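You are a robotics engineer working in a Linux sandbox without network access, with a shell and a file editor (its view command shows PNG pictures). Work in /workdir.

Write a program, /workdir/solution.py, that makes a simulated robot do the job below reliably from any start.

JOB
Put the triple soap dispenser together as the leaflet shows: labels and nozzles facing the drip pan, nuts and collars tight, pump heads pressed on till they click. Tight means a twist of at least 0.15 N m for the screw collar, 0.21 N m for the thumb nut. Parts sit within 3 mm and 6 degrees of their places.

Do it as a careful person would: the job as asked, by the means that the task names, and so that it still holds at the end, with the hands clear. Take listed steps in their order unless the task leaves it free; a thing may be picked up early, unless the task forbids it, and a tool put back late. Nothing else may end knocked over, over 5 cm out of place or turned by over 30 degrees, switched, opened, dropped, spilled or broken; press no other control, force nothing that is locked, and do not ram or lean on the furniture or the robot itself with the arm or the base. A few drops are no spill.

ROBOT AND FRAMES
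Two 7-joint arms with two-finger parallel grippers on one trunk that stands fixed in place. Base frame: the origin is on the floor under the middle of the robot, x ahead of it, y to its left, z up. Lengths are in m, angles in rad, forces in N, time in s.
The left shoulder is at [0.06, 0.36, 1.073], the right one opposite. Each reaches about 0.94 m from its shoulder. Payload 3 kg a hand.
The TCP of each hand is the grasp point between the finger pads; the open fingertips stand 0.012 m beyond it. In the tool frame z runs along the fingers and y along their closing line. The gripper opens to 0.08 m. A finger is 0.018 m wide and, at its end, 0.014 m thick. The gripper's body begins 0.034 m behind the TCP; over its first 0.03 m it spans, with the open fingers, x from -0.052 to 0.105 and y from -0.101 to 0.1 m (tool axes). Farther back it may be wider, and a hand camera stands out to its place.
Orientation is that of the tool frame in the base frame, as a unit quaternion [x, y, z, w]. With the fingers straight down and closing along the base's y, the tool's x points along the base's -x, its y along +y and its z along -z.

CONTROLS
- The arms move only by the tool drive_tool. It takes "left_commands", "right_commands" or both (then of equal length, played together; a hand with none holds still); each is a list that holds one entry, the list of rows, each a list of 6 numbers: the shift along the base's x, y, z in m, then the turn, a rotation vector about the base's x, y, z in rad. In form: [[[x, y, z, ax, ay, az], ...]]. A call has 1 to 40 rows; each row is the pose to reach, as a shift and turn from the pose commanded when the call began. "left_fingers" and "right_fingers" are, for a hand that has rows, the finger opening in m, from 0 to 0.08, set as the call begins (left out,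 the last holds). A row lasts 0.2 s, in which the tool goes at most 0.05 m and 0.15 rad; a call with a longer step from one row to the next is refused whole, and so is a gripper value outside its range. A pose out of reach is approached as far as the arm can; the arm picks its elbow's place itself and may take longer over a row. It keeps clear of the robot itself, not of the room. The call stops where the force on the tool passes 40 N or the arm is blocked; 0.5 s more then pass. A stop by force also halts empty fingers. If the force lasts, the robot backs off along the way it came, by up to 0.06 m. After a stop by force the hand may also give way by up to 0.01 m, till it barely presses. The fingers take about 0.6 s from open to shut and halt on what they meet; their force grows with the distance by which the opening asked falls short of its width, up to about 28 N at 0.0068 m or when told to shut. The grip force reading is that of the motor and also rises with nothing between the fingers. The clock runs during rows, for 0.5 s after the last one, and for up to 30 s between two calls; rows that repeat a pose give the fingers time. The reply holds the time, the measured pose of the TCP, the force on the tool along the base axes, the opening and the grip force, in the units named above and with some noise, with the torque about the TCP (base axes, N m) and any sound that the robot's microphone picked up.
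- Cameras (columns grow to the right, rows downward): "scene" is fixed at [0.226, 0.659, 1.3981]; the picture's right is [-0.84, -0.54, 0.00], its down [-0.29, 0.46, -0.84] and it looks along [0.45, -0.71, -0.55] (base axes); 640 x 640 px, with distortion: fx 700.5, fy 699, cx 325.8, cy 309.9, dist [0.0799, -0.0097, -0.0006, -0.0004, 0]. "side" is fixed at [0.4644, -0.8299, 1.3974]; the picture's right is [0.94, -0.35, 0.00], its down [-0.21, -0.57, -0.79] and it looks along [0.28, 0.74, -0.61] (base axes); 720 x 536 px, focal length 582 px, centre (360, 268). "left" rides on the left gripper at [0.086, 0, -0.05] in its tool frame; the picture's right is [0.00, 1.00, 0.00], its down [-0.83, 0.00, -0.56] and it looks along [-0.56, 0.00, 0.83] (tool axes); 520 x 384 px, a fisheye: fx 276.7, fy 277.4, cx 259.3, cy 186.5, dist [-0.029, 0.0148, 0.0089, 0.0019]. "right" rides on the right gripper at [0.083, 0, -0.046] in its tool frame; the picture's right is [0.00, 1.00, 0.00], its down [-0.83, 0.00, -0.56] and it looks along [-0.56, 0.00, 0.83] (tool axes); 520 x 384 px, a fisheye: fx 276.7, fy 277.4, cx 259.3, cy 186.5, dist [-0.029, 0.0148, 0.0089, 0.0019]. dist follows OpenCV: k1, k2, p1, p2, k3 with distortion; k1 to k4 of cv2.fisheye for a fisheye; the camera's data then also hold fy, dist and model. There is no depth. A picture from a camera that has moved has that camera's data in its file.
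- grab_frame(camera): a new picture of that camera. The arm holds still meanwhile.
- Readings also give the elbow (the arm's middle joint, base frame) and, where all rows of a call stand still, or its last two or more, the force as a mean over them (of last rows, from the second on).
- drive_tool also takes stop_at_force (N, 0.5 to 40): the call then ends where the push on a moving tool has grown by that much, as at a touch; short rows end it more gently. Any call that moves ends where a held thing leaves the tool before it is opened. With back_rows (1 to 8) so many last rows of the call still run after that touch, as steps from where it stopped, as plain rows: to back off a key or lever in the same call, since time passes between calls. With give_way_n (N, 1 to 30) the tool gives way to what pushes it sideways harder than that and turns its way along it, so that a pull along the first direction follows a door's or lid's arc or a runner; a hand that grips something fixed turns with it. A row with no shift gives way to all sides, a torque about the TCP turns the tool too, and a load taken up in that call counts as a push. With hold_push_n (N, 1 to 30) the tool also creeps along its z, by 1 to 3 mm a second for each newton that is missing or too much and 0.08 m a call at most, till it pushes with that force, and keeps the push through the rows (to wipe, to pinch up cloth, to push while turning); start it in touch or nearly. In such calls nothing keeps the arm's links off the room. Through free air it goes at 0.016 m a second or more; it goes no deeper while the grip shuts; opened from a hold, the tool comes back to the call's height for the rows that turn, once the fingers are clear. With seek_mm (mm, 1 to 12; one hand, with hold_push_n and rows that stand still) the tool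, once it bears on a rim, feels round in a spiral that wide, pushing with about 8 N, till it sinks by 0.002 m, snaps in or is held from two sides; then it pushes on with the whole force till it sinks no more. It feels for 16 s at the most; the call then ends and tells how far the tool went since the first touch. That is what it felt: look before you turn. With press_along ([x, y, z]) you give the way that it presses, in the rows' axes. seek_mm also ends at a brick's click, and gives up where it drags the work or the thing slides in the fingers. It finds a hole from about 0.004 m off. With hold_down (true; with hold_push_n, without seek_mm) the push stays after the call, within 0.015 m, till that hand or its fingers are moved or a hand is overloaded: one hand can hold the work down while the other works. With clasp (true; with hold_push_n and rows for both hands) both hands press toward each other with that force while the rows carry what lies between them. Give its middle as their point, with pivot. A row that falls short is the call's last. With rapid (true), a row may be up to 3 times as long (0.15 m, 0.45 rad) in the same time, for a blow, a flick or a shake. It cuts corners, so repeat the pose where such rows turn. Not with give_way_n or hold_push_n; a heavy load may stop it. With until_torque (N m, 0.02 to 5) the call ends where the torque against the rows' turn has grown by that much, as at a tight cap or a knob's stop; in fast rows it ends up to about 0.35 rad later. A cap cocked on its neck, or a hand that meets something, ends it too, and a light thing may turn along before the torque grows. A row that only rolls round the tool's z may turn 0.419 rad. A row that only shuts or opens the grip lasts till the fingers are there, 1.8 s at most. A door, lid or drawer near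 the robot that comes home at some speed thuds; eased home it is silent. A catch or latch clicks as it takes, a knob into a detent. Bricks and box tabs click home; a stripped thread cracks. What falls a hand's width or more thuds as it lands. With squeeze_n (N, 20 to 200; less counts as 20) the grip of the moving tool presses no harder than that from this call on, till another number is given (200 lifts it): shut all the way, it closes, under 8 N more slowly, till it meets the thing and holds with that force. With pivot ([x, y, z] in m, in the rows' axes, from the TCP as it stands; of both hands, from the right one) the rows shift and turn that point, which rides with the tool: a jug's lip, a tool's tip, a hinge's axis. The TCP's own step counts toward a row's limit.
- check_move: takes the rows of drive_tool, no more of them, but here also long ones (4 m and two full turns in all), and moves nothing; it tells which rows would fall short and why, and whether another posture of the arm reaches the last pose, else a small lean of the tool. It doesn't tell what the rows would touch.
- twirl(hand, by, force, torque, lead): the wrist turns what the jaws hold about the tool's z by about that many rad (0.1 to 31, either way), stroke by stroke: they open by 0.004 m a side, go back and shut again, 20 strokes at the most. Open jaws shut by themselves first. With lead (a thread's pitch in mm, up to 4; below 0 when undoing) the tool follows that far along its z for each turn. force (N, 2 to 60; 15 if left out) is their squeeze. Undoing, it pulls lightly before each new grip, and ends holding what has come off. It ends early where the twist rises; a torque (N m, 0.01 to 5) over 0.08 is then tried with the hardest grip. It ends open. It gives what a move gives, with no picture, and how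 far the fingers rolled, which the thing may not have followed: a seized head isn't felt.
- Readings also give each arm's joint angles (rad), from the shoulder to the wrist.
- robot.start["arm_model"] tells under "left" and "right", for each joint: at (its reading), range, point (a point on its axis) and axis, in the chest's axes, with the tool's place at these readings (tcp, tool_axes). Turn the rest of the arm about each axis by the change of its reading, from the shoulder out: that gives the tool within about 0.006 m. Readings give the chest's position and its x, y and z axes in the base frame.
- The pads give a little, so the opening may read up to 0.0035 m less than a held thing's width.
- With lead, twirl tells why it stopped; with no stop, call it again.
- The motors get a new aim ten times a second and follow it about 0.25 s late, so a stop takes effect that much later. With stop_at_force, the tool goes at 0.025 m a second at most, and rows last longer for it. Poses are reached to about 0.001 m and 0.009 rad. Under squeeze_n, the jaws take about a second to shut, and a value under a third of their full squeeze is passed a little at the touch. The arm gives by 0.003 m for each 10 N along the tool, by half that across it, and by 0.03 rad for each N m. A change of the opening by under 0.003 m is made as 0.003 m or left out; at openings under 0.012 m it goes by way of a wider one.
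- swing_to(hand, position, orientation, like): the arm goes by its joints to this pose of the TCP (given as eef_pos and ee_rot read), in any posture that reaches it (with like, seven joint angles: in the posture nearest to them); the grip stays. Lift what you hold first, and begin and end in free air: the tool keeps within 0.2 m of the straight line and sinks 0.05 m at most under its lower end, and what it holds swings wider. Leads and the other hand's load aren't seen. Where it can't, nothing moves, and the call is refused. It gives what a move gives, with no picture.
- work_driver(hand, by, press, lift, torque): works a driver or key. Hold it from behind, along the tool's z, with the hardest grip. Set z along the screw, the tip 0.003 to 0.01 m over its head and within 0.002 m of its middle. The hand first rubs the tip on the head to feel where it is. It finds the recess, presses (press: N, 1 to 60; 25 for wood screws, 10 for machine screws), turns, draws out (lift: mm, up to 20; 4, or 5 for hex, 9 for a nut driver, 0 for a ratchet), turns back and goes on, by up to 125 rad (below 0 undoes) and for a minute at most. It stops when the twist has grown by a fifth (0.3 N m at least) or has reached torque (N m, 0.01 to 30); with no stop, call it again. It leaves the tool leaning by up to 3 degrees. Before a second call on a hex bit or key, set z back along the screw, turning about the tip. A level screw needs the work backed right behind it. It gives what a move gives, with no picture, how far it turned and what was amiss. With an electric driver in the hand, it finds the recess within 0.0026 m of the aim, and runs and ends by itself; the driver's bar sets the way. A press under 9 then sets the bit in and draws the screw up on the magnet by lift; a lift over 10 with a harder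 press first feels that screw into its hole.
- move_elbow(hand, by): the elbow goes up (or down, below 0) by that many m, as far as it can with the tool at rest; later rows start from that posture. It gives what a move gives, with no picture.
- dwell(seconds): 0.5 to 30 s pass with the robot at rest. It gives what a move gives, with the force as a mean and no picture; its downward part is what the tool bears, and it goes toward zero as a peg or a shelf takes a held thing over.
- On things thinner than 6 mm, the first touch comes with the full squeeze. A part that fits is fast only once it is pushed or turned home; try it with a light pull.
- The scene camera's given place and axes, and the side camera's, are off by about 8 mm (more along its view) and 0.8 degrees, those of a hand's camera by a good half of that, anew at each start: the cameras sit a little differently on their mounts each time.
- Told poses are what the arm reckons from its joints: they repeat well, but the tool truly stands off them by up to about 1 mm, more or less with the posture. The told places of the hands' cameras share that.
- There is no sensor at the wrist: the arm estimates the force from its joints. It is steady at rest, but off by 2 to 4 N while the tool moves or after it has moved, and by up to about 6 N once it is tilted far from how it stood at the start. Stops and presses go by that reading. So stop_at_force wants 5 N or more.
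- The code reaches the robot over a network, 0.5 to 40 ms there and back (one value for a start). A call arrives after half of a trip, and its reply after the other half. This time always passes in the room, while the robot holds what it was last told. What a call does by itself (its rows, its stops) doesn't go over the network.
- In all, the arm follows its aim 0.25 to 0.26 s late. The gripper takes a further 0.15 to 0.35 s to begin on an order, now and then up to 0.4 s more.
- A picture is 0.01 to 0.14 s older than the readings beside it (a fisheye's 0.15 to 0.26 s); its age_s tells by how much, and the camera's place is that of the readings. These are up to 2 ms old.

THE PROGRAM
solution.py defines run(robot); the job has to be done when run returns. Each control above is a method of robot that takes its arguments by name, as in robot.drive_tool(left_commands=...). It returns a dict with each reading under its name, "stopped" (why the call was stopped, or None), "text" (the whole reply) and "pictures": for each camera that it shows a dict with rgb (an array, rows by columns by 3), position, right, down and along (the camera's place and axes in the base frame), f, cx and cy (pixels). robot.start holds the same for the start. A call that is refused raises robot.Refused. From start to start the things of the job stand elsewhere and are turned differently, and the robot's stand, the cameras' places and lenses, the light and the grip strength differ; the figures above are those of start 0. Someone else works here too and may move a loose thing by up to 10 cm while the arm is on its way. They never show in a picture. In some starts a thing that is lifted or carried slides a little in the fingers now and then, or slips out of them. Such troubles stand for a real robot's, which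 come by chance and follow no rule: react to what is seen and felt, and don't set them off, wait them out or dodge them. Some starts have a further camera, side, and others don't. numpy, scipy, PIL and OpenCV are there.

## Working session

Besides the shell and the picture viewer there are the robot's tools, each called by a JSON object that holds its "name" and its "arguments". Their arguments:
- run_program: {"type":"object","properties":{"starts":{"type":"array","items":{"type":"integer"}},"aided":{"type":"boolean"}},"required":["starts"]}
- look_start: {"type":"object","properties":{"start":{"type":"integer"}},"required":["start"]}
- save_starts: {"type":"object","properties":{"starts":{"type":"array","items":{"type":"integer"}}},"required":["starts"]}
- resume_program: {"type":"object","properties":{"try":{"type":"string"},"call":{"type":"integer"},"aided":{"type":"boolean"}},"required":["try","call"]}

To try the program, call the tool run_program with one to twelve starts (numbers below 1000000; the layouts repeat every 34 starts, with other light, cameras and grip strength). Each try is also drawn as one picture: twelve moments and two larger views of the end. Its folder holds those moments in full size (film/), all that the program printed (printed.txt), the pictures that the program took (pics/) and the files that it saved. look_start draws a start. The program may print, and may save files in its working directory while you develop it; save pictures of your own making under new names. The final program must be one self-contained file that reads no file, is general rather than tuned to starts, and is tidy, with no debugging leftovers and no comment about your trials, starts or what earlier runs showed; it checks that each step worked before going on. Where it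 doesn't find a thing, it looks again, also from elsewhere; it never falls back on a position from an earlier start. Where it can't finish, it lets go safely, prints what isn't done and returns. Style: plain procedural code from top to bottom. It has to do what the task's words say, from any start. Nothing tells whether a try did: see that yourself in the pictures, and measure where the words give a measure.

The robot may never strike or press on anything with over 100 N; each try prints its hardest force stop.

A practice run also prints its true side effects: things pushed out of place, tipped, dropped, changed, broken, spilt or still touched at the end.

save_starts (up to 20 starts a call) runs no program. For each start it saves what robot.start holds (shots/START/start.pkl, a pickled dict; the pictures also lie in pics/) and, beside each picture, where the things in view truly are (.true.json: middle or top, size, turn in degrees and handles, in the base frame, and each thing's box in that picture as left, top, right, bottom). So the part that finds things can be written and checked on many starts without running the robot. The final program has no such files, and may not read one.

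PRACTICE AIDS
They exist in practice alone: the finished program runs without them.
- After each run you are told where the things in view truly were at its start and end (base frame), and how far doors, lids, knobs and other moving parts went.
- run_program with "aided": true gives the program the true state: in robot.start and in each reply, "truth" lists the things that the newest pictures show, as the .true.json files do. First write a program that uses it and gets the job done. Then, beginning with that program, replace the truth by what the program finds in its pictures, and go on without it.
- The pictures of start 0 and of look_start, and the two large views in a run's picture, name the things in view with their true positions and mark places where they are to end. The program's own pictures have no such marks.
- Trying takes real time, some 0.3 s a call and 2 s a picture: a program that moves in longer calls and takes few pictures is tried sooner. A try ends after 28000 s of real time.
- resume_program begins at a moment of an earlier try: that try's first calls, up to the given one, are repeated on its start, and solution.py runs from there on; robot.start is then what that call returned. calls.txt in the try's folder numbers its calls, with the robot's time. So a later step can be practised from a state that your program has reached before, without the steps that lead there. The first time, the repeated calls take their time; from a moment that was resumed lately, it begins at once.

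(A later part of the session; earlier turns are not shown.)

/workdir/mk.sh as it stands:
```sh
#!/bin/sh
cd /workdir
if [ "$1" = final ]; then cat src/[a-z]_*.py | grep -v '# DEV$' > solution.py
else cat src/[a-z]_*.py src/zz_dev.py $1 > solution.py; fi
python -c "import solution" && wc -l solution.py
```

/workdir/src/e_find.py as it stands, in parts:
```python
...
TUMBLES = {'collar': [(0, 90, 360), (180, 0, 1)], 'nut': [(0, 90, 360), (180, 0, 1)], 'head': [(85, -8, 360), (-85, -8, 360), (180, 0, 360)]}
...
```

{"name": "run_program", "arguments": {"starts": [35,39,43,46,54,55,56,59,63,66], "aided": true}}

```text
start 35: the program ran to its end; ended at 429 s after 247 calls; force stops 0; side effects: none; picture: runs/028_start35/film.png
truly, at the start (base frame, m): shampoo flask middle [0.834, 0.21, 0.807], turned -37.0 degrees; dip tube pump middle [0.654, -0.223, 0.818], turned -90.0 degrees; conditioner flask middle [0.635, 0.225, 0.807], turned -96.0 degrees; dip tube pump middle [0.72, -0.223, 0.818], turned -90.0 degrees; body wash flask middle [0.719, 0.2, 0.807], turned 150.0 degrees; dip tube pump middle [0.786, -0.223, 0.818], turned -90.0 degrees; lock bar middle [0.848, 0.0, 0.764], turned -90.0 degrees; drip pan middle [0.605, 0.1, 0.758], turned -90.0 degrees; drip grate middle [0.605, -0.114, 0.773], turned -90.0 degrees; screw collar middle [0.677, 0.342, 0.757], turned -131.0 degrees; pump head middle [0.63, -0.29, 0.759], turned -90.0 degrees; screw collar middle [0.761, 0.294, 0.757], turned -27.0 degrees; pump head middle [0.72, -0.29, 0.759], turned -90.0 degrees; screw collar middle [0.824, 0.336, 0.757], turned -29.0 degrees; pump head middle [0.822, -0.289, 0.759], turned -15.0 degrees; thumb nut middle [0.689, -0.336,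 0.757], turned 31.0 degrees
truly, at the end (base frame, m): shampoo flask middle [0.834, 0.21, 0.807], turned -36.0 degrees; dip tube pump middle [0.654, -0.223, 0.818], turned -90.0 degrees; conditioner flask middle [0.635, 0.225, 0.807], turned -96.0 degrees; dip tube pump middle [0.72, -0.223, 0.818], turned -90.0 degrees; body wash flask middle [0.719, 0.2, 0.807], turned 150.0 degrees; dip tube pump middle [0.786, -0.223, 0.818], turned -90.0 degrees; lock bar middle [0.856, 0.006, 0.764], turned -107.0 degrees; drip pan middle [0.702, -0.001, 0.77], turned -90.0 degrees; drip grate middle [0.702, -0.001, 0.779], turned -90.0 degrees; screw collar middle [0.677, 0.342, 0.757], turned -131.0 degrees; pump head middle [0.63, -0.29, 0.759], turned -90.0 degrees; screw collar middle [0.761, 0.294, 0.757], turned -26.0 degrees; pump head middle [0.72, -0.29, 0.759], turned -90.0 degrees; screw collar middle [0.824, 0.336, 0.757], turned -29.0 degrees; pump head middle [0.822, -0.29, 0.759], turned -15.0 degrees; thumb nut middle [0.689, -0.336, 0.757], turned 31.0 degrees
Stopped because there is no way to move the bar. Not in place: shampoo, conditioner, body wash, bar, collar, collar, collar, pump, pump, pump, head, head, head, nut, nut.
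seated 2 calls 247 real 658

start 39: the program ran to its end; ended at 365 s after 206 calls; force stops 0; side effects: none; picture: runs/028_start39/film.png
truly, at the start (base frame, m): shampoo flask middle [0.826, 0.198, 0.807], turned -112.0 degrees; dip tube pump middle [0.654, -0.223, 0.818], turned -90.0 degrees; conditioner flask middle [0.635, 0.225, 0.807], turned -96.0 degrees; dip tube pump middle [0.72, -0.223, 0.818], turned -90.0 degrees; body wash flask middle [0.728, 0.225, 0.807], turned -87.0 degrees; dip tube pump middle [0.786, -0.223, 0.818], turned -90.0 degrees; lock bar middle [0.848, 0.0, 0.764], turned -90.0 degrees; drip pan middle [0.605, 0.1, 0.758], turned -90.0 degrees; drip grate middle [0.605, -0.114, 0.773], turned -90.0 degrees; screw collar middle [0.692, 0.347, 0.757], turned 172.0 degrees; pump head middle [0.63, -0.29, 0.759], turned -90.0 degrees; screw collar middle [0.75, 0.293, 0.757], turned -157.0 degrees; pump head middle [0.72, -0.29, 0.759], turned -90.0 degrees; screw collar middle [0.817, 0.366, 0.757], turned -100.0 degrees; pump head middle [0.66, -0.353, 0.759], turned 169.0 degrees; thumb nut middle [0.81, -0.289, 0.757], turned -141.0 degrees
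truly, at the end (base frame, m): shampoo flask middle [0.826, 0.198, 0.807], turned -112.0 degrees; dip tube pump middle [0.654, -0.223, 0.818], turned -90.0 degrees; conditioner flask middle [0.635, 0.225, 0.807], turned -96.0 degrees; dip tube pump middle [0.72, -0.223, 0.818], turned -90.0 degrees; body wash flask middle [0.728, 0.225, 0.807], turned -87.0 degrees; dip tube pump middle [0.786, -0.223, 0.818], turned -90.0 degrees; lock bar middle [0.858, 0.003, 0.764], turned -106.0 degrees; drip pan middle [0.703, 0.001, 0.77], turned -90.0 degrees; drip grate middle [0.702, 0.0, 0.779], turned -90.0 degrees; screw collar middle [0.692, 0.347, 0.757], turned 172.0 degrees; pump head middle [0.63, -0.29, 0.759], turned -90.0 degrees; screw collar middle [0.75, 0.293, 0.757], turned -157.0 degrees; pump head middle [0.72, -0.29, 0.759], turned -90.0 degrees; screw collar middle [0.817, 0.366, 0.757], turned -100.0 degrees; pump head middle [0.66, -0.353, 0.759], turned 169.0 degrees; thumb nut middle [0.81, -0.289, 0.757], turned -141.0 degrees
Stopped because there is no way to move the bar. Not in place: shampoo, conditioner, body wash, bar, collar, collar, collar, pump, pump, pump, head, head, head, nut, nut.
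seated 2 calls 206 real 486

start 43: the program ran to its end; ended at 2287 s after 1157 calls; force stops 0; side effects: none; picture: runs/028_start43/film.png
truly, at the start (base frame, m): shampoo flask middle [0.816, 0.455, 0.798], turned 39.0 degrees; dip tube pump middle [0.654, -0.223, 0.818], turned -90.0 degrees; conditioner flask middle [0.764, 0.21, 0.807], turned -165.0 degrees; dip tube pump middle [0.72, -0.223, 0.818], turned -90.0 degrees; body wash flask middle [0.667, 0.412, 0.798], turned -3.0 degrees; dip tube pump middle [0.786, -0.223, 0.818], turned -90.0 degrees; lock bar middle [0.848, 0.0, 0.764], turned -90.0 degrees; drip pan middle [0.605, 0.1, 0.758], turned -90.0 degrees; drip grate middle [0.605, -0.114, 0.773], turned -90.0 degrees; screw collar middle [0.66, 0.315, 0.757], turned -90.0 degrees; pump head middle [0.63, -0.29, 0.759], turned -90.0 degrees; screw collar middle [0.711, 0.318, 0.757], turned -7.0 degrees; pump head middle [0.72, -0.29, 0.759], turned -90.0 degrees; screw collar middle [0.787, 0.299, 0.757], turned -2.0 degrees; pump head middle [0.81, -0.29, 0.759], turned -90.0 degrees; thumb nut middle [0.67, -0.352, 0.757], turned -9.0 degrees
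truly, at the end (base frame, m): shampoo flask middle [0.765, 0.069, 0.819], turned -91.0 degrees; dip tube pump middle [0.765, 0.069, 0.842], turned 170.0 degrees; conditioner flask middle [0.764, -0.001, 0.819], turned -90.0 degrees; dip tube pump middle [0.764, -0.001, 0.842], turned -120.0 degrees; body wash flask middle [0.765, -0.07, 0.819], turned -90.0 degrees; dip tube pump middle [0.765, -0.07, 0.842], turned -150.0 degrees; lock bar middle [0.764, 0.0, 0.856], turned -90.0 degrees; drip pan middle [0.703, 0.0, 0.77], turned -90.0 degrees; drip grate middle [0.702, 0.0, 0.779], turned -90.0 degrees; screw collar middle [0.764, -0.001, 0.873], turned 117.0 degrees; pump head middle [0.745, 0.07, 0.905], turned -90.0 degrees; screw collar middle [0.765, -0.07, 0.873], turned 71.0 degrees; pump head middle [0.744, -0.001, 0.905], turned -90.0 degrees; screw collar middle [0.765, 0.069, 0.873], turned -129.0 degrees; pump head middle [0.745, -0.07, 0.905], turned -90.0 degrees; thumb nut middle [0.764, -0.13, 0.868], turned -42.0 degrees
seated 17 calls 1157 real 3141

start 46: the program ran to its end; ended at 4776 s after 2276 calls; force stops 0; side effects: none; picture: runs/028_start46/film.png
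truly, at the start (base frame, m): shampoo flask middle [0.814, 0.191, 0.807], turned -78.0 degrees; dip tube pump middle [0.654, -0.223, 0.818], turned -90.0 degrees; conditioner flask middle [0.635, 0.225, 0.807], turned -96.0 degrees; dip tube pump middle [0.72, -0.223, 0.818], turned -90.0 degrees; body wash flask middle [0.722, 0.213, 0.807], turned -86.0 degrees; dip tube pump middle [0.786, -0.223, 0.818], turned -90.0 degrees; lock bar middle [0.848, 0.0, 0.764], turned -90.0 degrees; drip pan middle [0.605, 0.1, 0.758], turned -90.0 degrees; drip grate middle [0.605, -0.114, 0.773], turned -90.0 degrees; screw collar middle [0.652, 0.292, 0.757], turned 8.0 degrees; pump head middle [0.64, -0.36, 0.759], turned -155.0 degrees; screw collar middle [0.731, 0.364, 0.757], turned 161.0 degrees; pump head middle [0.72, -0.29, 0.759], turned -90.0 degrees; screw collar middle [0.809, 0.342, 0.757], turned 156.0 degrees; pump head middle [0.825, -0.378, 0.759], turned 4.0 degrees; thumb nut middle [0.642, -0.273, 0.757], turned -119.0 degrees
truly, at the end (base frame, m): shampoo flask middle [0.765, 0.069, 0.819], turned -90.0 degrees; dip tube pump middle [0.764, 0.069, 0.842], turned -175.0 degrees; conditioner flask middle [0.764, 0.0, 0.819], turned -90.0 degrees; dip tube pump middle [0.764, 0.001, 0.842], turned 55.0 degrees; body wash flask middle [0.764, -0.07, 0.819], turned -88.0 degrees; dip tube pump middle [0.763, -0.07, 0.842], turned -163.0 degrees; lock bar middle [0.765, -0.001, 0.856], turned 90.0 degrees; drip pan middle [0.701, 0.001, 0.77], turned -90.0 degrees; drip grate middle [0.701, 0.001, 0.779], turned -90.0 degrees; screw collar middle [0.764, -0.07, 0.873], turned 40.0 degrees; pump head middle [0.685, -0.133, 0.768], turned 63.0 degrees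; screw collar middle [0.764, 0.0, 0.873], turned 98.0 degrees; pump head middle [0.741, -0.181, 0.758], turned 107.0 degrees; screw collar middle [0.765, 0.069, 0.873], turned 14.0 degrees; pump head middle [0.744, 0.0, 0.905], turned -90.0 degrees; thumb nut middle [0.764, 0.13, 0.868], turned 148.0 degrees
FAIL head there is no way to move the he
FAIL head there is no way to move the he
seated 17 calls 2276 real 6495

start 54: the program ran to its end; ended at 2205 s after 1032 calls; force stops 0; side effects: none; picture: runs/028_start54/film.png
truly, at the start (base frame, m): shampoo flask middle [0.864, 0.147, 0.807], turned 59.0 degrees; dip tube pump middle [0.654, -0.323, 0.818], turned -90.0 degrees; conditioner flask middle [0.635, 0.125, 0.807], turned -96.0 degrees; dip tube pump middle [0.72, -0.323, 0.818], turned -90.0 degrees; body wash flask middle [0.718, 0.089, 0.807], turned 178.0 degrees; dip tube pump middle [0.786, -0.323, 0.818], turned -90.0 degrees; lock bar middle [0.848, -0.1, 0.764], turned -90.0 degrees; drip pan middle [0.605, 0.0, 0.758], turned -90.0 degrees; drip grate middle [0.605, -0.214, 0.773], turned -90.0 degrees; screw collar middle [0.824, 0.266, 0.757], turned -10.0 degrees; pump head middle [0.63, -0.39, 0.759], turned -90.0 degrees; screw collar middle [0.643, 0.2, 0.757], turned -156.0 degrees; pump head middle [0.72, -0.39, 0.759], turned -90.0 degrees; screw collar middle [0.753, 0.24, 0.757], turned -112.0 degrees; pump head middle [0.793, -0.382, 0.759], turned 167.0 degrees; thumb nut middle [0.678, -0.464, 0.757], turned -178.0 degrees
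truly, at the end (base frame, m): shampoo flask middle [0.765, -0.029, 0.819], turned -90.0 degrees; dip tube pump middle [0.765, -0.029, 0.842], turned -155.0 degrees; conditioner flask middle [0.765, -0.099, 0.819], turned -90.0 degrees; dip tube pump middle [0.764, -0.17, 0.842], turned -175.0 degrees; body wash flask middle [0.764, -0.17, 0.819], turned -88.0 degrees; dip tube pump middle [0.765, -0.099, 0.842], turned 117.0 degrees; lock bar middle [0.765, -0.1, 0.856], turned 90.0 degrees; drip pan middle [0.702, -0.1, 0.77], turned -90.0 degrees; drip grate middle [0.703, -0.099, 0.779], turned 90.0 degrees; screw collar middle [0.765, -0.099, 0.873], turned -105.0 degrees; pump head middle [0.628, -0.39, 0.757], turned -90.0 degrees; screw collar middle [0.764, -0.17, 0.873], turned -34.0 degrees; pump head middle [0.744, -0.029, 0.905], turned -91.0 degrees; screw collar middle [0.765, -0.029, 0.873], turned 159.0 degrees; pump head middle [0.745, -0.1, 0.905], turned -90.0 degrees; thumb nut middle [0.765, -0.23, 0.868], turned -12.0 degrees
FAIL head there is no way to move the he
seated 17 calls 1032 real 3120

start 55: the program ran to its end; ended at 2353 s after 1071 calls; force stops 0; side effects: none; picture: runs/028_start55/film.png
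truly, at the start (base frame, m): shampoo flask middle [0.781, 0.351, 0.798], turned -91.0 degrees; dip tube pump middle [0.654, -0.323, 0.818], turned -90.0 degrees; conditioner flask middle [0.635, 0.125, 0.807], turned -96.0 degrees; dip tube pump middle [0.72, -0.323, 0.818], turned -90.0 degrees; body wash flask middle [0.745, 0.108, 0.807], turned 126.0 degrees; dip tube pump middle [0.786, -0.323, 0.818], turned -90.0 degrees; lock bar middle [0.848, -0.1, 0.764], turned -90.0 degrees; drip pan middle [0.605, 0.0, 0.758], turned -90.0 degrees; drip grate middle [0.605, -0.214, 0.773], turned -90.0 degrees; screw collar middle [0.69, 0.238, 0.757], turned -116.0 degrees; pump head middle [0.63, -0.39, 0.759], turned -90.0 degrees; screw collar middle [0.816, 0.202, 0.757], turned -69.0 degrees; pump head middle [0.72, -0.39, 0.759], turned -90.0 degrees; screw collar middle [0.789, 0.268, 0.757], turned 19.0 degrees; pump head middle [0.81, -0.39, 0.759], turned -90.0 degrees; thumb nut middle [0.775, -0.441, 0.757], turned 39.0 degrees
truly, at the end (base frame, m): shampoo flask middle [0.765, -0.03, 0.819], turned -89.0 degrees; dip tube pump middle [0.764, -0.17, 0.842], turned -148.0 degrees; conditioner flask middle [0.764, -0.101, 0.819], turned -89.0 degrees; dip tube pump middle [0.765, -0.101, 0.842], turned 138.0 degrees; body wash flask middle [0.764, -0.17, 0.819], turned -88.0 degrees; dip tube pump middle [0.765, -0.03, 0.842], turned -167.0 degrees; lock bar middle [0.765, -0.101, 0.856], turned 90.0 degrees; drip pan middle [0.702, -0.1, 0.77], turned -90.0 degrees; drip grate middle [0.702, -0.1, 0.779], turned 90.0 degrees; screw collar middle [0.765, -0.03, 0.873], turned 176.0 degrees; pump head middle [0.664, -0.326, 0.758], turned -18.0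 degrees; screw collar middle [0.764, -0.101, 0.873], turned -158.0 degrees; pump head middle [0.718, -0.39, 0.757], turned -90.0 degrees; screw collar middle [0.764, -0.17, 0.873], turned 13.0 degrees; pump head middle [0.745, -0.03, 0.905], turned -91.0 degrees; thumb nut middle [0.765, 0.03, 0.868], turned 90.0 degrees
FAIL head there is no way to move the he
FAIL head there is no way to move the he
seated 17 calls 1071 real 3295

start 56: the program ran to its end; ended at 3777 s after 1881 calls; force stops 0; side effects: none; picture: runs/028_start56/film.png
truly, at the start (base frame, m): shampoo flask middle [0.857, 0.271, 0.807], turned 130.0 degrees; dip tube pump middle [0.654, -0.223, 0.818], turned -90.0 degrees; conditioner flask middle [0.635, 0.225, 0.807], turned -96.0 degrees; dip tube pump middle [0.72, -0.223, 0.818], turned -90.0 degrees; body wash flask middle [0.728, 0.225, 0.807], turned -87.0 degrees; dip tube pump middle [0.786, -0.223, 0.818], turned -90.0 degrees; lock bar middle [0.848, 0.0, 0.764], turned -90.0 degrees; drip pan middle [0.605, 0.1, 0.758], turned -90.0 degrees; drip grate middle [0.605, -0.114, 0.773], turned -90.0 degrees; screw collar middle [0.747, 0.369, 0.757], turned 13.0 degrees; pump head middle [0.63, -0.29, 0.759], turned -90.0 degrees; screw collar middle [0.675, 0.319, 0.757], turned -169.0 degrees; pump head middle [0.72, -0.29, 0.759], turned -90.0 degrees; screw collar middle [0.815, 0.363, 0.757], turned -73.0 degrees; pump head middle [0.81, -0.29, 0.759], turned -90.0 degrees; thumb nut middle [0.692, -0.34, 0.757], turned 149.0 degrees
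truly, at the end (base frame, m): shampoo flask middle [0.764, 0.07, 0.819], turned -89.0 degrees; dip tube pump middle [0.704, -0.152, 0.766], turned 145.0 degrees; conditioner flask middle [0.764, 0.0, 0.819], turned -91.0 degrees; dip tube pump middle [0.703, -0.049, 0.788], turned -147.0 degrees; body wash flask middle [0.764, -0.07, 0.819], turned -91.0 degrees; dip tube pump middle [0.764, 0.07, 0.842], turned -13.0 degrees; lock bar middle [0.765, -0.001, 0.856], turned 90.0 degrees; drip pan middle [0.701, 0.001, 0.773], turned -90.0 degrees; drip grate middle [0.702, 0.003, 0.782], turned -90.0 degrees; screw collar middle [0.747, 0.369, 0.757], turned 13.0 degrees; pump head middle [0.63, -0.29, 0.759], turned -90.0 degrees; screw collar middle [0.675, 0.319, 0.757], turned -169.0 degrees; pump head middle [0.704, -0.217, 0.861], turned -125.0 degrees; screw collar middle [0.764, 0.07, 0.873], turned 158.0 degrees; pump head middle [0.744, 0.07, 0.905], turned -91.0 degrees; thumb nut middle [0.764, -0.13, 0.868], turned -154.0 degrees
FAIL pump the pump is nowhere to be seen
FAIL pump the pump is nowhere to be seen
seated 17 calls 1881 real 4638

start 59: the program ran to its end; ended at 2638 s after 1334 calls; force stops 1, the hardest at 40 N; side effects: none; picture: runs/028_start59/film.png
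truly, at the start (base frame, m): shampoo flask middle [0.737, 0.195, 0.807], turned -13.0 degrees; dip tube pump middle [0.654, -0.223, 0.818], turned -90.0 degrees; conditioner flask middle [0.698, 0.417, 0.801], turned 151.0 degrees; dip tube pump middle [0.72, -0.223, 0.818], turned -90.0 degrees; body wash flask middle [0.83, 0.464, 0.798], turned -142.0 degrees; dip tube pump middle [0.786, -0.223, 0.818], turned -90.0 degrees; lock bar middle [0.848, 0.0, 0.764], turned -90.0 degrees; drip pan middle [0.558, 0.219, 0.758], turned 86.0 degrees; drip grate middle [0.605, -0.114, 0.773], turned -90.0 degrees; screw collar middle [0.719, 0.263, 0.757], turned 29.0 degrees; pump head middle [0.657, -0.359, 0.759], turned 174.0 degrees; screw collar middle [0.76, 0.356, 0.757], turned -176.0 degrees; pump head middle [0.72, -0.29, 0.759], turned -90.0 degrees; screw collar middle [0.82, 0.294, 0.757], turned -90.0 degrees; pump head middle [0.81, -0.29, 0.759], turned -90.0 degrees; thumb nut middle [0.777, -0.359, 0.757], turned 56.0 degrees
truly, at the end (base frame, m): shampoo flask middle [0.772, 0.073, 0.819], turned -89.0 degrees; dip tube pump middle [0.772, 0.074, 0.842], turned 137.0 degrees; conditioner flask middle [0.773, 0.004, 0.819], turned -89.0 degrees; dip tube pump middle [0.773, 0.004, 0.842], turned 178.0 degrees; body wash flask middle [0.774, -0.066, 0.819], turned -89.0 degrees; dip tube pump middle [0.774, -0.067, 0.842], turned -164.0 degrees; lock bar middle [0.773, 0.003, 0.856], turned 91.0 degrees; drip pan middle [0.711, 0.003, 0.77], turned 91.0 degrees; drip grate middle [0.712, 0.003, 0.779], turned -89.0 degrees; screw collar middle [0.774, -0.066, 0.873], turned 137.0 degrees; pump head middle [0.752, 0.074, 0.905], turned -89.0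 degrees; screw collar middle [0.772, 0.073, 0.873], turned 129.0 degrees; pump head middle [0.752, 0.004, 0.899], turned -82.0 degrees; screw collar middle [0.773, 0.004, 0.873], turned 134.0 degrees; pump head middle [0.804, -0.283, 0.757], turned -83.0 degrees; thumb nut middle [0.776, -0.126, 0.868], turned 4.0 degrees
FAIL head there is no way to move the he
FAIL head the head is nowhere to be seen
seated 17 calls 1334 real 3506

start 63: the program ran to its end; ended at 2487 s after 1297 calls; force stops 0; side effects: none; picture: runs/028_start63/film.png
truly, at the start (base frame, m): shampoo flask middle [0.734, 0.284, 0.807], turned 126.0 degrees; dip tube pump middle [0.654, -0.173, 0.818], turned -90.0 degrees; conditioner flask middle [0.635, 0.275, 0.807], turned -96.0 degrees; dip tube pump middle [0.72, -0.173, 0.818], turned -90.0 degrees; body wash flask middle [0.816, 0.425, 0.807], turned 101.0 degrees; dip tube pump middle [0.786, -0.173, 0.818], turned -90.0 degrees; lock bar middle [0.848, 0.05, 0.764], turned -90.0 degrees; drip pan middle [0.605, 0.15, 0.758], turned -90.0 degrees; drip grate middle [0.605, -0.064, 0.773], turned -90.0 degrees; screw collar middle [0.681, 0.379, 0.757], turned -30.0 degrees; pump head middle [0.652, -0.247, 0.759], turned -67.0 degrees; screw collar middle [0.74, 0.365, 0.757], turned -90.0 degrees; pump head middle [0.643, -0.308, 0.759], turned 69.0 degrees; screw collar middle [0.82, 0.365, 0.757], turned -90.0 degrees; pump head middle [0.81, -0.24, 0.759], turned -90.0 degrees; thumb nut middle [0.739, -0.294, 0.757], turned 46.0 degrees
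truly, at the end (base frame, m): shampoo flask middle [0.765, 0.12, 0.819], turned -90.0 degrees; dip tube pump middle [0.693, -0.042, 0.782], turned 169.0 degrees; conditioner flask middle [0.765, 0.05, 0.819], turned -90.0 degrees; dip tube pump middle [0.778, -0.182, 0.758], turned -27.0 degrees; body wash flask middle [0.765, -0.02, 0.819], turned -90.0 degrees; dip tube pump middle [0.765, 0.12, 0.842], turned -121.0 degrees; lock bar middle [0.765, 0.05, 0.856], turned -90.0 degrees; drip pan middle [0.703, 0.051, 0.77], turned -90.0 degrees; drip grate middle [0.703, 0.05, 0.779], turned -90.0 degrees; screw collar middle [0.681, 0.379, 0.757], turned -30.0 degrees; pump head middle [0.745, 0.121, 0.905], turned -91.0 degrees; screw collar middle [0.74, 0.365, 0.757], turned -90.0 degrees; pump head middle [0.683, -0.181, 0.758], turned 138.0 degrees; screw collar middle [0.765, 0.12, 0.873], turned 142.0 degrees; pump head middle [0.594, -0.407, 0.748], turned -92.0 degrees; thumb nut middle [0.765, 0.18, 0.868], turned -20.0 degrees
FAIL pump there is no way to move the pu
FAIL pump there is no way to move the pu
seated 17 calls 1297 real 3186

start 66: the program ran to its end; ended at 2330 s after 1257 calls; force stops 0; side effects: none; picture: runs/028_start66/film.png
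truly, at the start (base frame, m): shampoo flask middle [0.74, 0.448, 0.798], turned -13.0 degrees; dip tube pump middle [0.654, -0.223, 0.818], turned -90.0 degrees; conditioner flask middle [0.635, 0.225, 0.807], turned -96.0 degrees; dip tube pump middle [0.72, -0.223, 0.818], turned -90.0 degrees; body wash flask middle [0.801, 0.218, 0.807], turned 67.0 degrees; dip tube pump middle [0.786, -0.223, 0.818], turned -90.0 degrees; lock bar middle [0.848, 0.0, 0.764], turned -90.0 degrees; drip pan middle [0.565, 0.238, 0.758], turned 90.0 degrees; drip grate middle [0.605, -0.114, 0.773], turned -90.0 degrees; screw collar middle [0.66, 0.315, 0.757], turned -90.0 degrees; pump head middle [0.63, -0.29, 0.759], turned -90.0 degrees; screw collar middle [0.76, 0.339, 0.757], turned 44.0 degrees; pump head middle [0.655, -0.371, 0.759], turned 40.0 degrees; screw collar middle [0.834, 0.298, 0.757], turned -155.0 degrees; pump head middle [0.834, -0.298, 0.759], turned 169.0 degrees; thumb nut middle [0.779, -0.342, 0.757], turned 71.0 degrees
truly, at the end (base frame, m): shampoo flask middle [0.765, 0.07, 0.819], turned -89.0 degrees; dip tube pump middle [0.765, 0.07, 0.842], turned 19.0 degrees; conditioner flask middle [0.765, 0.0, 0.819], turned -89.0 degrees; dip tube pump middle [0.765, 0.0, 0.842], turned -24.0 degrees; body wash flask middle [0.765, -0.07, 0.819], turned -91.0 degrees; dip tube pump middle [0.764, -0.07, 0.842], turned -169.0 degrees; lock bar middle [0.764, 0.001, 0.856], turned 90.0 degrees; drip pan middle [0.704, 0.001, 0.77], turned 90.0 degrees; drip grate middle [0.704, 0.002, 0.779], turned -89.0 degrees; screw collar middle [0.765, 0.0, 0.873], turned 166.0 degrees; pump head middle [0.744, -0.07, 0.905], turned -91.0 degrees; screw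 collar middle [0.765, -0.07, 0.873], turned 145.0 degrees; pump head middle [0.745, 0.07, 0.905], turned -90.0 degrees; screw collar middle [0.765, 0.07, 0.873], turned 67.0 degrees; pump head middle [0.745, 0.0, 0.905], turned -90.0 degrees; thumb nut middle [0.765, 0.13, 0.875], turned -4.0 degrees
FAIL nut there is no way to move the nu
seated 17 calls 1257 real 3192
```

```bash
cd /workdir
for r in runs/028_start*; do grep -E "DROP|FAIL" $r/log.txt | sed -E 's/TRUTH//; s/ t[0-9]+ DROP//; s/^[0-9]+ //; s/from \[[^]]*\]//; s/ dyaw[^)]*//; s/(-?[0-9]+)\.[0-9]+ (-?[0-9]+)\.[0-9]+ (-?[0-9]+)\.[0-9]+\] tilt/\1 \2 \3] tilt/; s/0\.([0-9])/.\1/g' | grep -v -E "z1\.00 \(err \[-?[0-2] -?[0-2] -?[0-2]\]" | sed "s|^|${r#runs/028_start} |" | cut -c1-110; done; cat runs/028*/log.txt | grep -c DROP
```

```text
43 body wash 267 3.8  at [-.147 .166 .024] z-.00 (err [-0 -0 -0] tilt 90/90)
43 shampoo 408 3.4  at [.017 .445 .013] z-.00 (err [0 0 -1] tilt 90/90)
46 grate 133 3.7  at [-.115 -.059 .006] z1.00 (err [4 -0 0] tilt 0/0)
46 conditioner 238 1.0  at [-.061 .218 .025] z-.00 (err [0 -0 0] tilt 90/90)
46 shampoo 346 3.4  at [.090 .159 .024] z.00 (err [0 0 0] tilt 90/90)
46 head 1145 3.7  at [.146 .164 -.000] z.03 (err [205 292 -15] tilt 88/85)
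46 head 1242 .9  LOST (err [-9 38 136] tilt 0/85)
46 head 1397 4.0  at [-.033 -.199 .012] z.05 (err [-1 0 -0] tilt 87/85)
46 t3496 FAIL head there is no way to move the head
46 t4772 FAIL head there is no way to move the head
54 pan 102 3.0  at [-.116 .046 .012] z1.00 (err [1 1 -4] tilt 0/22)
54 collar 699 1.5  at [-.011 .341 .008] z.99 (err [0 0 0] tilt 7/0)
54 head 801 1.9  at [.025 -.301 .010] z.98 (err [-0 -0 -0] tilt 13/13)
54 head 893 1.4  at [-.117 -.290 .010] z.97 (err [0 -0 -0] tilt 13/13)
54 t2202 FAIL head there is no way to move the head
55 pan 103 3.1  at [.169 -.144 .004] z1.00 (err [230 -141 -22] tilt 5/6)
55 head 855 1.4  at [-.028 -.290 .011] z.98 (err [0 -0 1] tilt 11/13)
55 head 934 2.4  at [-.113 -.208 .011] z.12 (err [-0 0 0] tilt 83/85)
55 t2186 FAIL head there is no way to move the head
55 t2350 FAIL head there is no way to move the head
56 body wash 198 2.2  at [-.026 .259 .024] z.00 (err [-0 -0 0] tilt 90/90)
56 pump 515 3.8  LOST (err [-38 64 147] tilt 5/0)
56 t2234 FAIL pump the pump is nowhere to be seen
56 t2854 FAIL pump the pump is nowhere to be seen
56 head 1658 3.1  LOST (err [25 64 50] tilt 1/84)
59 body wash 286 3.0  at [.082 .544 .009] z.00 (err [3 4 -5] tilt 90/90)
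59 shampoo 398 3.4  at [-.031 .216 .024] z-.00 (err [0 -0 -0] tilt 90/90)
59 nut 586 1.7  at [.066 -.337 .012] z1.00 (err [66 -207 -110] tilt 0/0)
59 head 1011 2.4  at [-.101 -.336 .010] z.98 (err [0 -0 -0] tilt 13/13)
59 head 1043 2.0  at [.046 -.285 .011] z.98 (err [0 -0 0] tilt 12/13)
59 t2459 FAIL head there is no way to move the head
59 t2617 FAIL head the head is nowhere to be seen
63 conditioner 283 3.2  at [-.148 .087 .025] z.00 (err [-0 0 0] tilt 90/90)
63 shampoo 374 1.7  at [.053 .192 .024] z-.00 (err [-0 0 -0] tilt 90/90)
63 pump 676 3.9  LOST (err [9 2 183] tilt 0/81)
63 pump 814 3.1  at [.011 -.253 .012] z.10 (err [0 2 1] tilt 84/84)
63 head 1022 2.9  at [.028 -.314 .009] z.98 (err [0 1 -0] tilt 12/13)
63 t2015 FAIL pump there is no way to move the pump
63 t2132 FAIL pump there is no way to move the pump
63 head 1204 3.7  at [-.102 -.232 .009] z.20 (err [0 0 -2] tilt 78/85)
66 nut 466 2.0  at [-.041 -.298 .012] z1.00 (err [-76 -42 0] tilt 1/0)
66 t1347 FAIL nut there is no way to move the nut
79
```

```bash
cd /workdir; ls; wc -l src/*; cat mk.sh; cat lg.sh
```

```text
droptest.py
e.py
e1.py
ed.py
geo.py
lg.sh
lib0.py
mk.sh
mkres.py
mont.py
off.py
pall.sh
pics
res.py
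runs
shots
solution.py
src
start0
stress.py
summ.py
t1.py
t10.py
t11.py
t12.py
t13.py
t14.py
t15.py
t16.py
t17.py
t18.py
t19.py
t2.py
t20.py
t21.py
t22.py
t23.py
t24.py
t25.py
t26.py
t27.py
t28.py
t29.py
t3.py
t30.py
t31.py
t32.py
t4.py
t5.py
t6.py
t7.py
t8.py
t9.py
tune.py
v
x1.py
   65 src/a_head.py
  105 src/b_move.py
  177 src/c_shapes.py
  209 src/d_camera.py
  266 src/e_find.py
  283 src/f_plan.py
  263 src/g_look.py
  368 src/h_act.py
   51 src/z_main.py
   50 src/zz_dev.py
 1837 total
#!/bin/sh
cd /workdir
if [ "$1" = final ]; then cat src/[a-z]_*.py | grep -v '# DEV$' > solution.py
else cat src/[a-z]_*.py src/zz_dev.py $1 > solution.py; fi
python -c "import solution" && wc -l solution.py
#!/bin/bash
# lg.sh RUN from to [extra grep -v pattern]: compact log
grep -v -E 'first|calibrated|touch|STOP|gripped' runs/$1/log.txt | sed -E 's/TRUTH//; s/-?0\.000/0/g; s/(\): )?it sank and bears.*/sank/; s/\] \[[-0-9. ]*\]$/]/; /PLAN/! s/(-?[0-9]\.[0-9])[0-9]{2}\b/\1/g; s/ [-0-9., ]*\]* *(chest|xes).*//; s/the twist at the wrist rose to the//' | awk -v a=$2 -v b=$3 '$1>=a && $1<=b' | grep -v -E "confirm.* 0\.[5-9][0-9] [01]\.[0-9][0-9] ${4:+|$4}" | cut -c1-125
```

```bash
cd /workdir; cat src/a_head.py src/b_move.py
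```

```text
"""Assembles the triple soap dispenser with two arms, guided by the hand cameras."""
import functools
import itertools

import cv2
import numpy as np
from scipy.optimize import least_squares
from scipy.spatial.transform import Rotation

HANDS = ('left', 'right')
SHOULDER = {'left': np.array([0.06, 0.36, 1.073]), 'right': np.array([0.06, -0.36, 1.073])}
SIDE = {'left': 1, 'right': -1}
LONGEST_STRETCH = 0.714
UP = np.array([0.0, 0.0, 1.0])

state = {}


# ---------------------------------------------------------------- poses

def turn(axis, angle):
    return Rotation.from_rotvec(np.asarray(axis, float) * angle).as_matrix()


def pose(position=(0, 0, 0), rotation=None):
    matrix = np.eye(4)
    matrix[:3, 3] = position
    if rotation is not None:
        matrix[:3, :3] = rotation
    return matrix


def shifted(matrix, shift):
    return pose(shift) @ matrix


def nudged(matrix, step):
    """The pose after a shift and a turn, both given in its own axes."""
    return matrix @ pose(step[:3], Rotation.from_rotvec(step[3:]).as_matrix())


def apply(matrix, points):
    return points @ matrix[:3, :3].T + matrix[:3, 3]


def gap(a, b):
    """Distance and angle between two poses."""
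    cosine = (np.trace(a[:3, :3].T @ b[:3, :3]) - 1) / 2
    return np.linalg.norm(a[:3, 3] - b[:3, 3]), np.arccos(np.clip(cosine, -1, 1))


def unit(vectors):
    return vectors / (np.linalg.norm(vectors, axis=-1, keepdims=True) + 1e-12)


def swing(one, other):
    """The shortest turn that takes one direction to the other."""
    axis = np.cross(one, other)
    return turn(unit(axis), np.arctan2(np.linalg.norm(axis), one @ other))


def downward(yaw=0.0, lean=0.0):
    """Tool axes with the fingers down; at yaw 0 the camera is on the robot's side, and lean lowers it."""
    return turn(UP, yaw) @ turn((0, 1, 0), -lean) @ np.diag([-1.0, 1.0, -1.0])


# ---------------------------------------------------------------- arms

class Mishap(Exception):
    """A step did not go as planned."""


class Slip(Mishap):
    """The part has left the fingers."""


def call(control, **arguments):
    try:
        reply = getattr(state['robot'], control)(**arguments)
    except state['robot'].Refused as refusal:
        raise Mishap(str(refusal)) from refusal
    state['readings'].update(reply)
    return reply


def tool_pose(hand):
    readings = state['readings']
    return pose(readings[hand + '_eef_pos'], Rotation.from_quat(readings[hand + '_ee_rot']).as_matrix())


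def opening(hand):
    return state['readings'][hand + '_width']


def wrist_point(hand, tools):
    """Where the forearm ends when the hand is at these poses."""
    along = tools[..., :3, 2]
    flange = tools[..., :3, 3] - 0.207 * along
    inward = SHOULDER[hand] - flange
    return flange + 0.088 * unit(inward - along * np.sum(inward * along, axis=-1, keepdims=True))


def wrist_roll(hand, tools):
    """The last joint's angle, about, counted from the middle of its range."""
    seen = np.einsum('...ij,...i->...j', tools[..., :3, :3], SHOULDER[hand] - tools[..., :3, 3])
    angle = np.arctan2(seen[..., 1], seen[..., 0]) + SIDE[hand] * np.pi / 4
    return (angle + np.pi) % (2 * np.pi) - np.pi


def stretch(hand, tools):
    return np.linalg.norm(wrist_point(hand, tools) - SHOULDER[hand], axis=-1)


def wrist_bend(hand, tools):
    """How far the hand stays from lining up with the forearm, where the wrist would flip, while it leans over to these poses."""
    reach = wrist_point(hand, tools) - SHOULDER[hand]
    length = np.linalg.norm(reach, axis=-1, keepdims=True)
    slope = np.arccos(np.minimum(1, (length ** 2 + 0.0476) / (0.786 * length))) + 0.21 - np.arcsin(reach[..., 2:] / length)
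    forearm, lean = unit(reach[..., :2]) * np.cos(slope), tools[..., :2, 2]
    along = np.sum(forearm * lean, axis=-1, keepdims=True) / (np.sum(lean ** 2, axis=-1, keepdims=True) + 1e-9)
    return np.linalg.norm(forearm - np.clip(along, 0, 1) * lean, axis=-1)


def in_reach(hand, tools):
    return (stretch(hand, tools) < LONGEST_STRETCH) & (abs(wrist_roll(hand, tools)) < 2.7)


def between(hand, start, end, step, angle_step=0.14):
    """Poses on the straight way from start to end; the wrist rolls the way its range allows."""
    tilt = Rotation.from_matrix(swing(start[:3, 2], end[:3, 2])).as_rotvec()
    rest = (turn(tilt, 1) @ start[:3, :3]).T @ end[:3, :3]
    roll = np.arctan2(rest[1, 0], rest[0, 0])
    roll += 2 * np.pi * round((wrist_roll(hand, start) - wrist_roll(hand, end) - roll) / (2 * np.pi))
    count = int(max(1, np.ceil(gap(start, end)[0] / step), np.ceil(np.hypot(roll, np.linalg.norm(tilt)) / angle_step)))
    return [pose(start[:3, 3] + part * (end[:3, 3] - start[:3, 3]),
                 turn(tilt, part) @ start[:3, :3] @ turn(UP, roll * part))
            for part in np.arange(1, count + 1) / count]


def as_rows(start, poses):
    return [[*map(float, p[:3, 3] - start[:3, 3]),
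             *map(float, Rotation.from_matrix(p[:3, :3] @ start[:3, :3].T).as_rotvec())] for p in poses]


def forget_aim(hand):
    """After a touch the commanded pose is unknown; it is learnt again from the next free moves."""
    state['aim'][hand] = tool_pose(hand)
    state['free moves'][hand] = 0


def move(hand, *targets, step=0.045, angle_step=0.14, fingers=None, **options):
    """Drives the hand through the targets. Returns why it was stopped, or None."""
    poses = []
    for start, end in zip((state['aim'][hand], *targets), targets):
        poses += between(hand, start, end, step, angle_step)
    if fingers is not None:
        options[hand + '_fingers'] = float(fingers)
    for first in range(0, len(poses), 20):
        chunk = poses[first:first + 20]
        reply = call('drive_tool', **{hand + '_commands': [as_rows(state['aim'][hand], chunk)]}, **options)
        state['aim'][hand] = chunk[-1]
        if reply['stopped']:
            forget_aim(hand)
            return reply['stopped']
    state['free moves'][hand] += 1
    miss = np.linalg.inv(targets[-1]) @ tool_pose(hand)
    trust = 1.0 if gap(np.eye(4), miss)[0] > 0.002 else max(0.25, 1 / state['free moves'][hand])
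    state['aim'][hand] = nudged(targets[-1], trust * np.r_[miss[:3, 3], Rotation.from_matrix(miss[:3, :3]).as_rotvec()])
    return None
```

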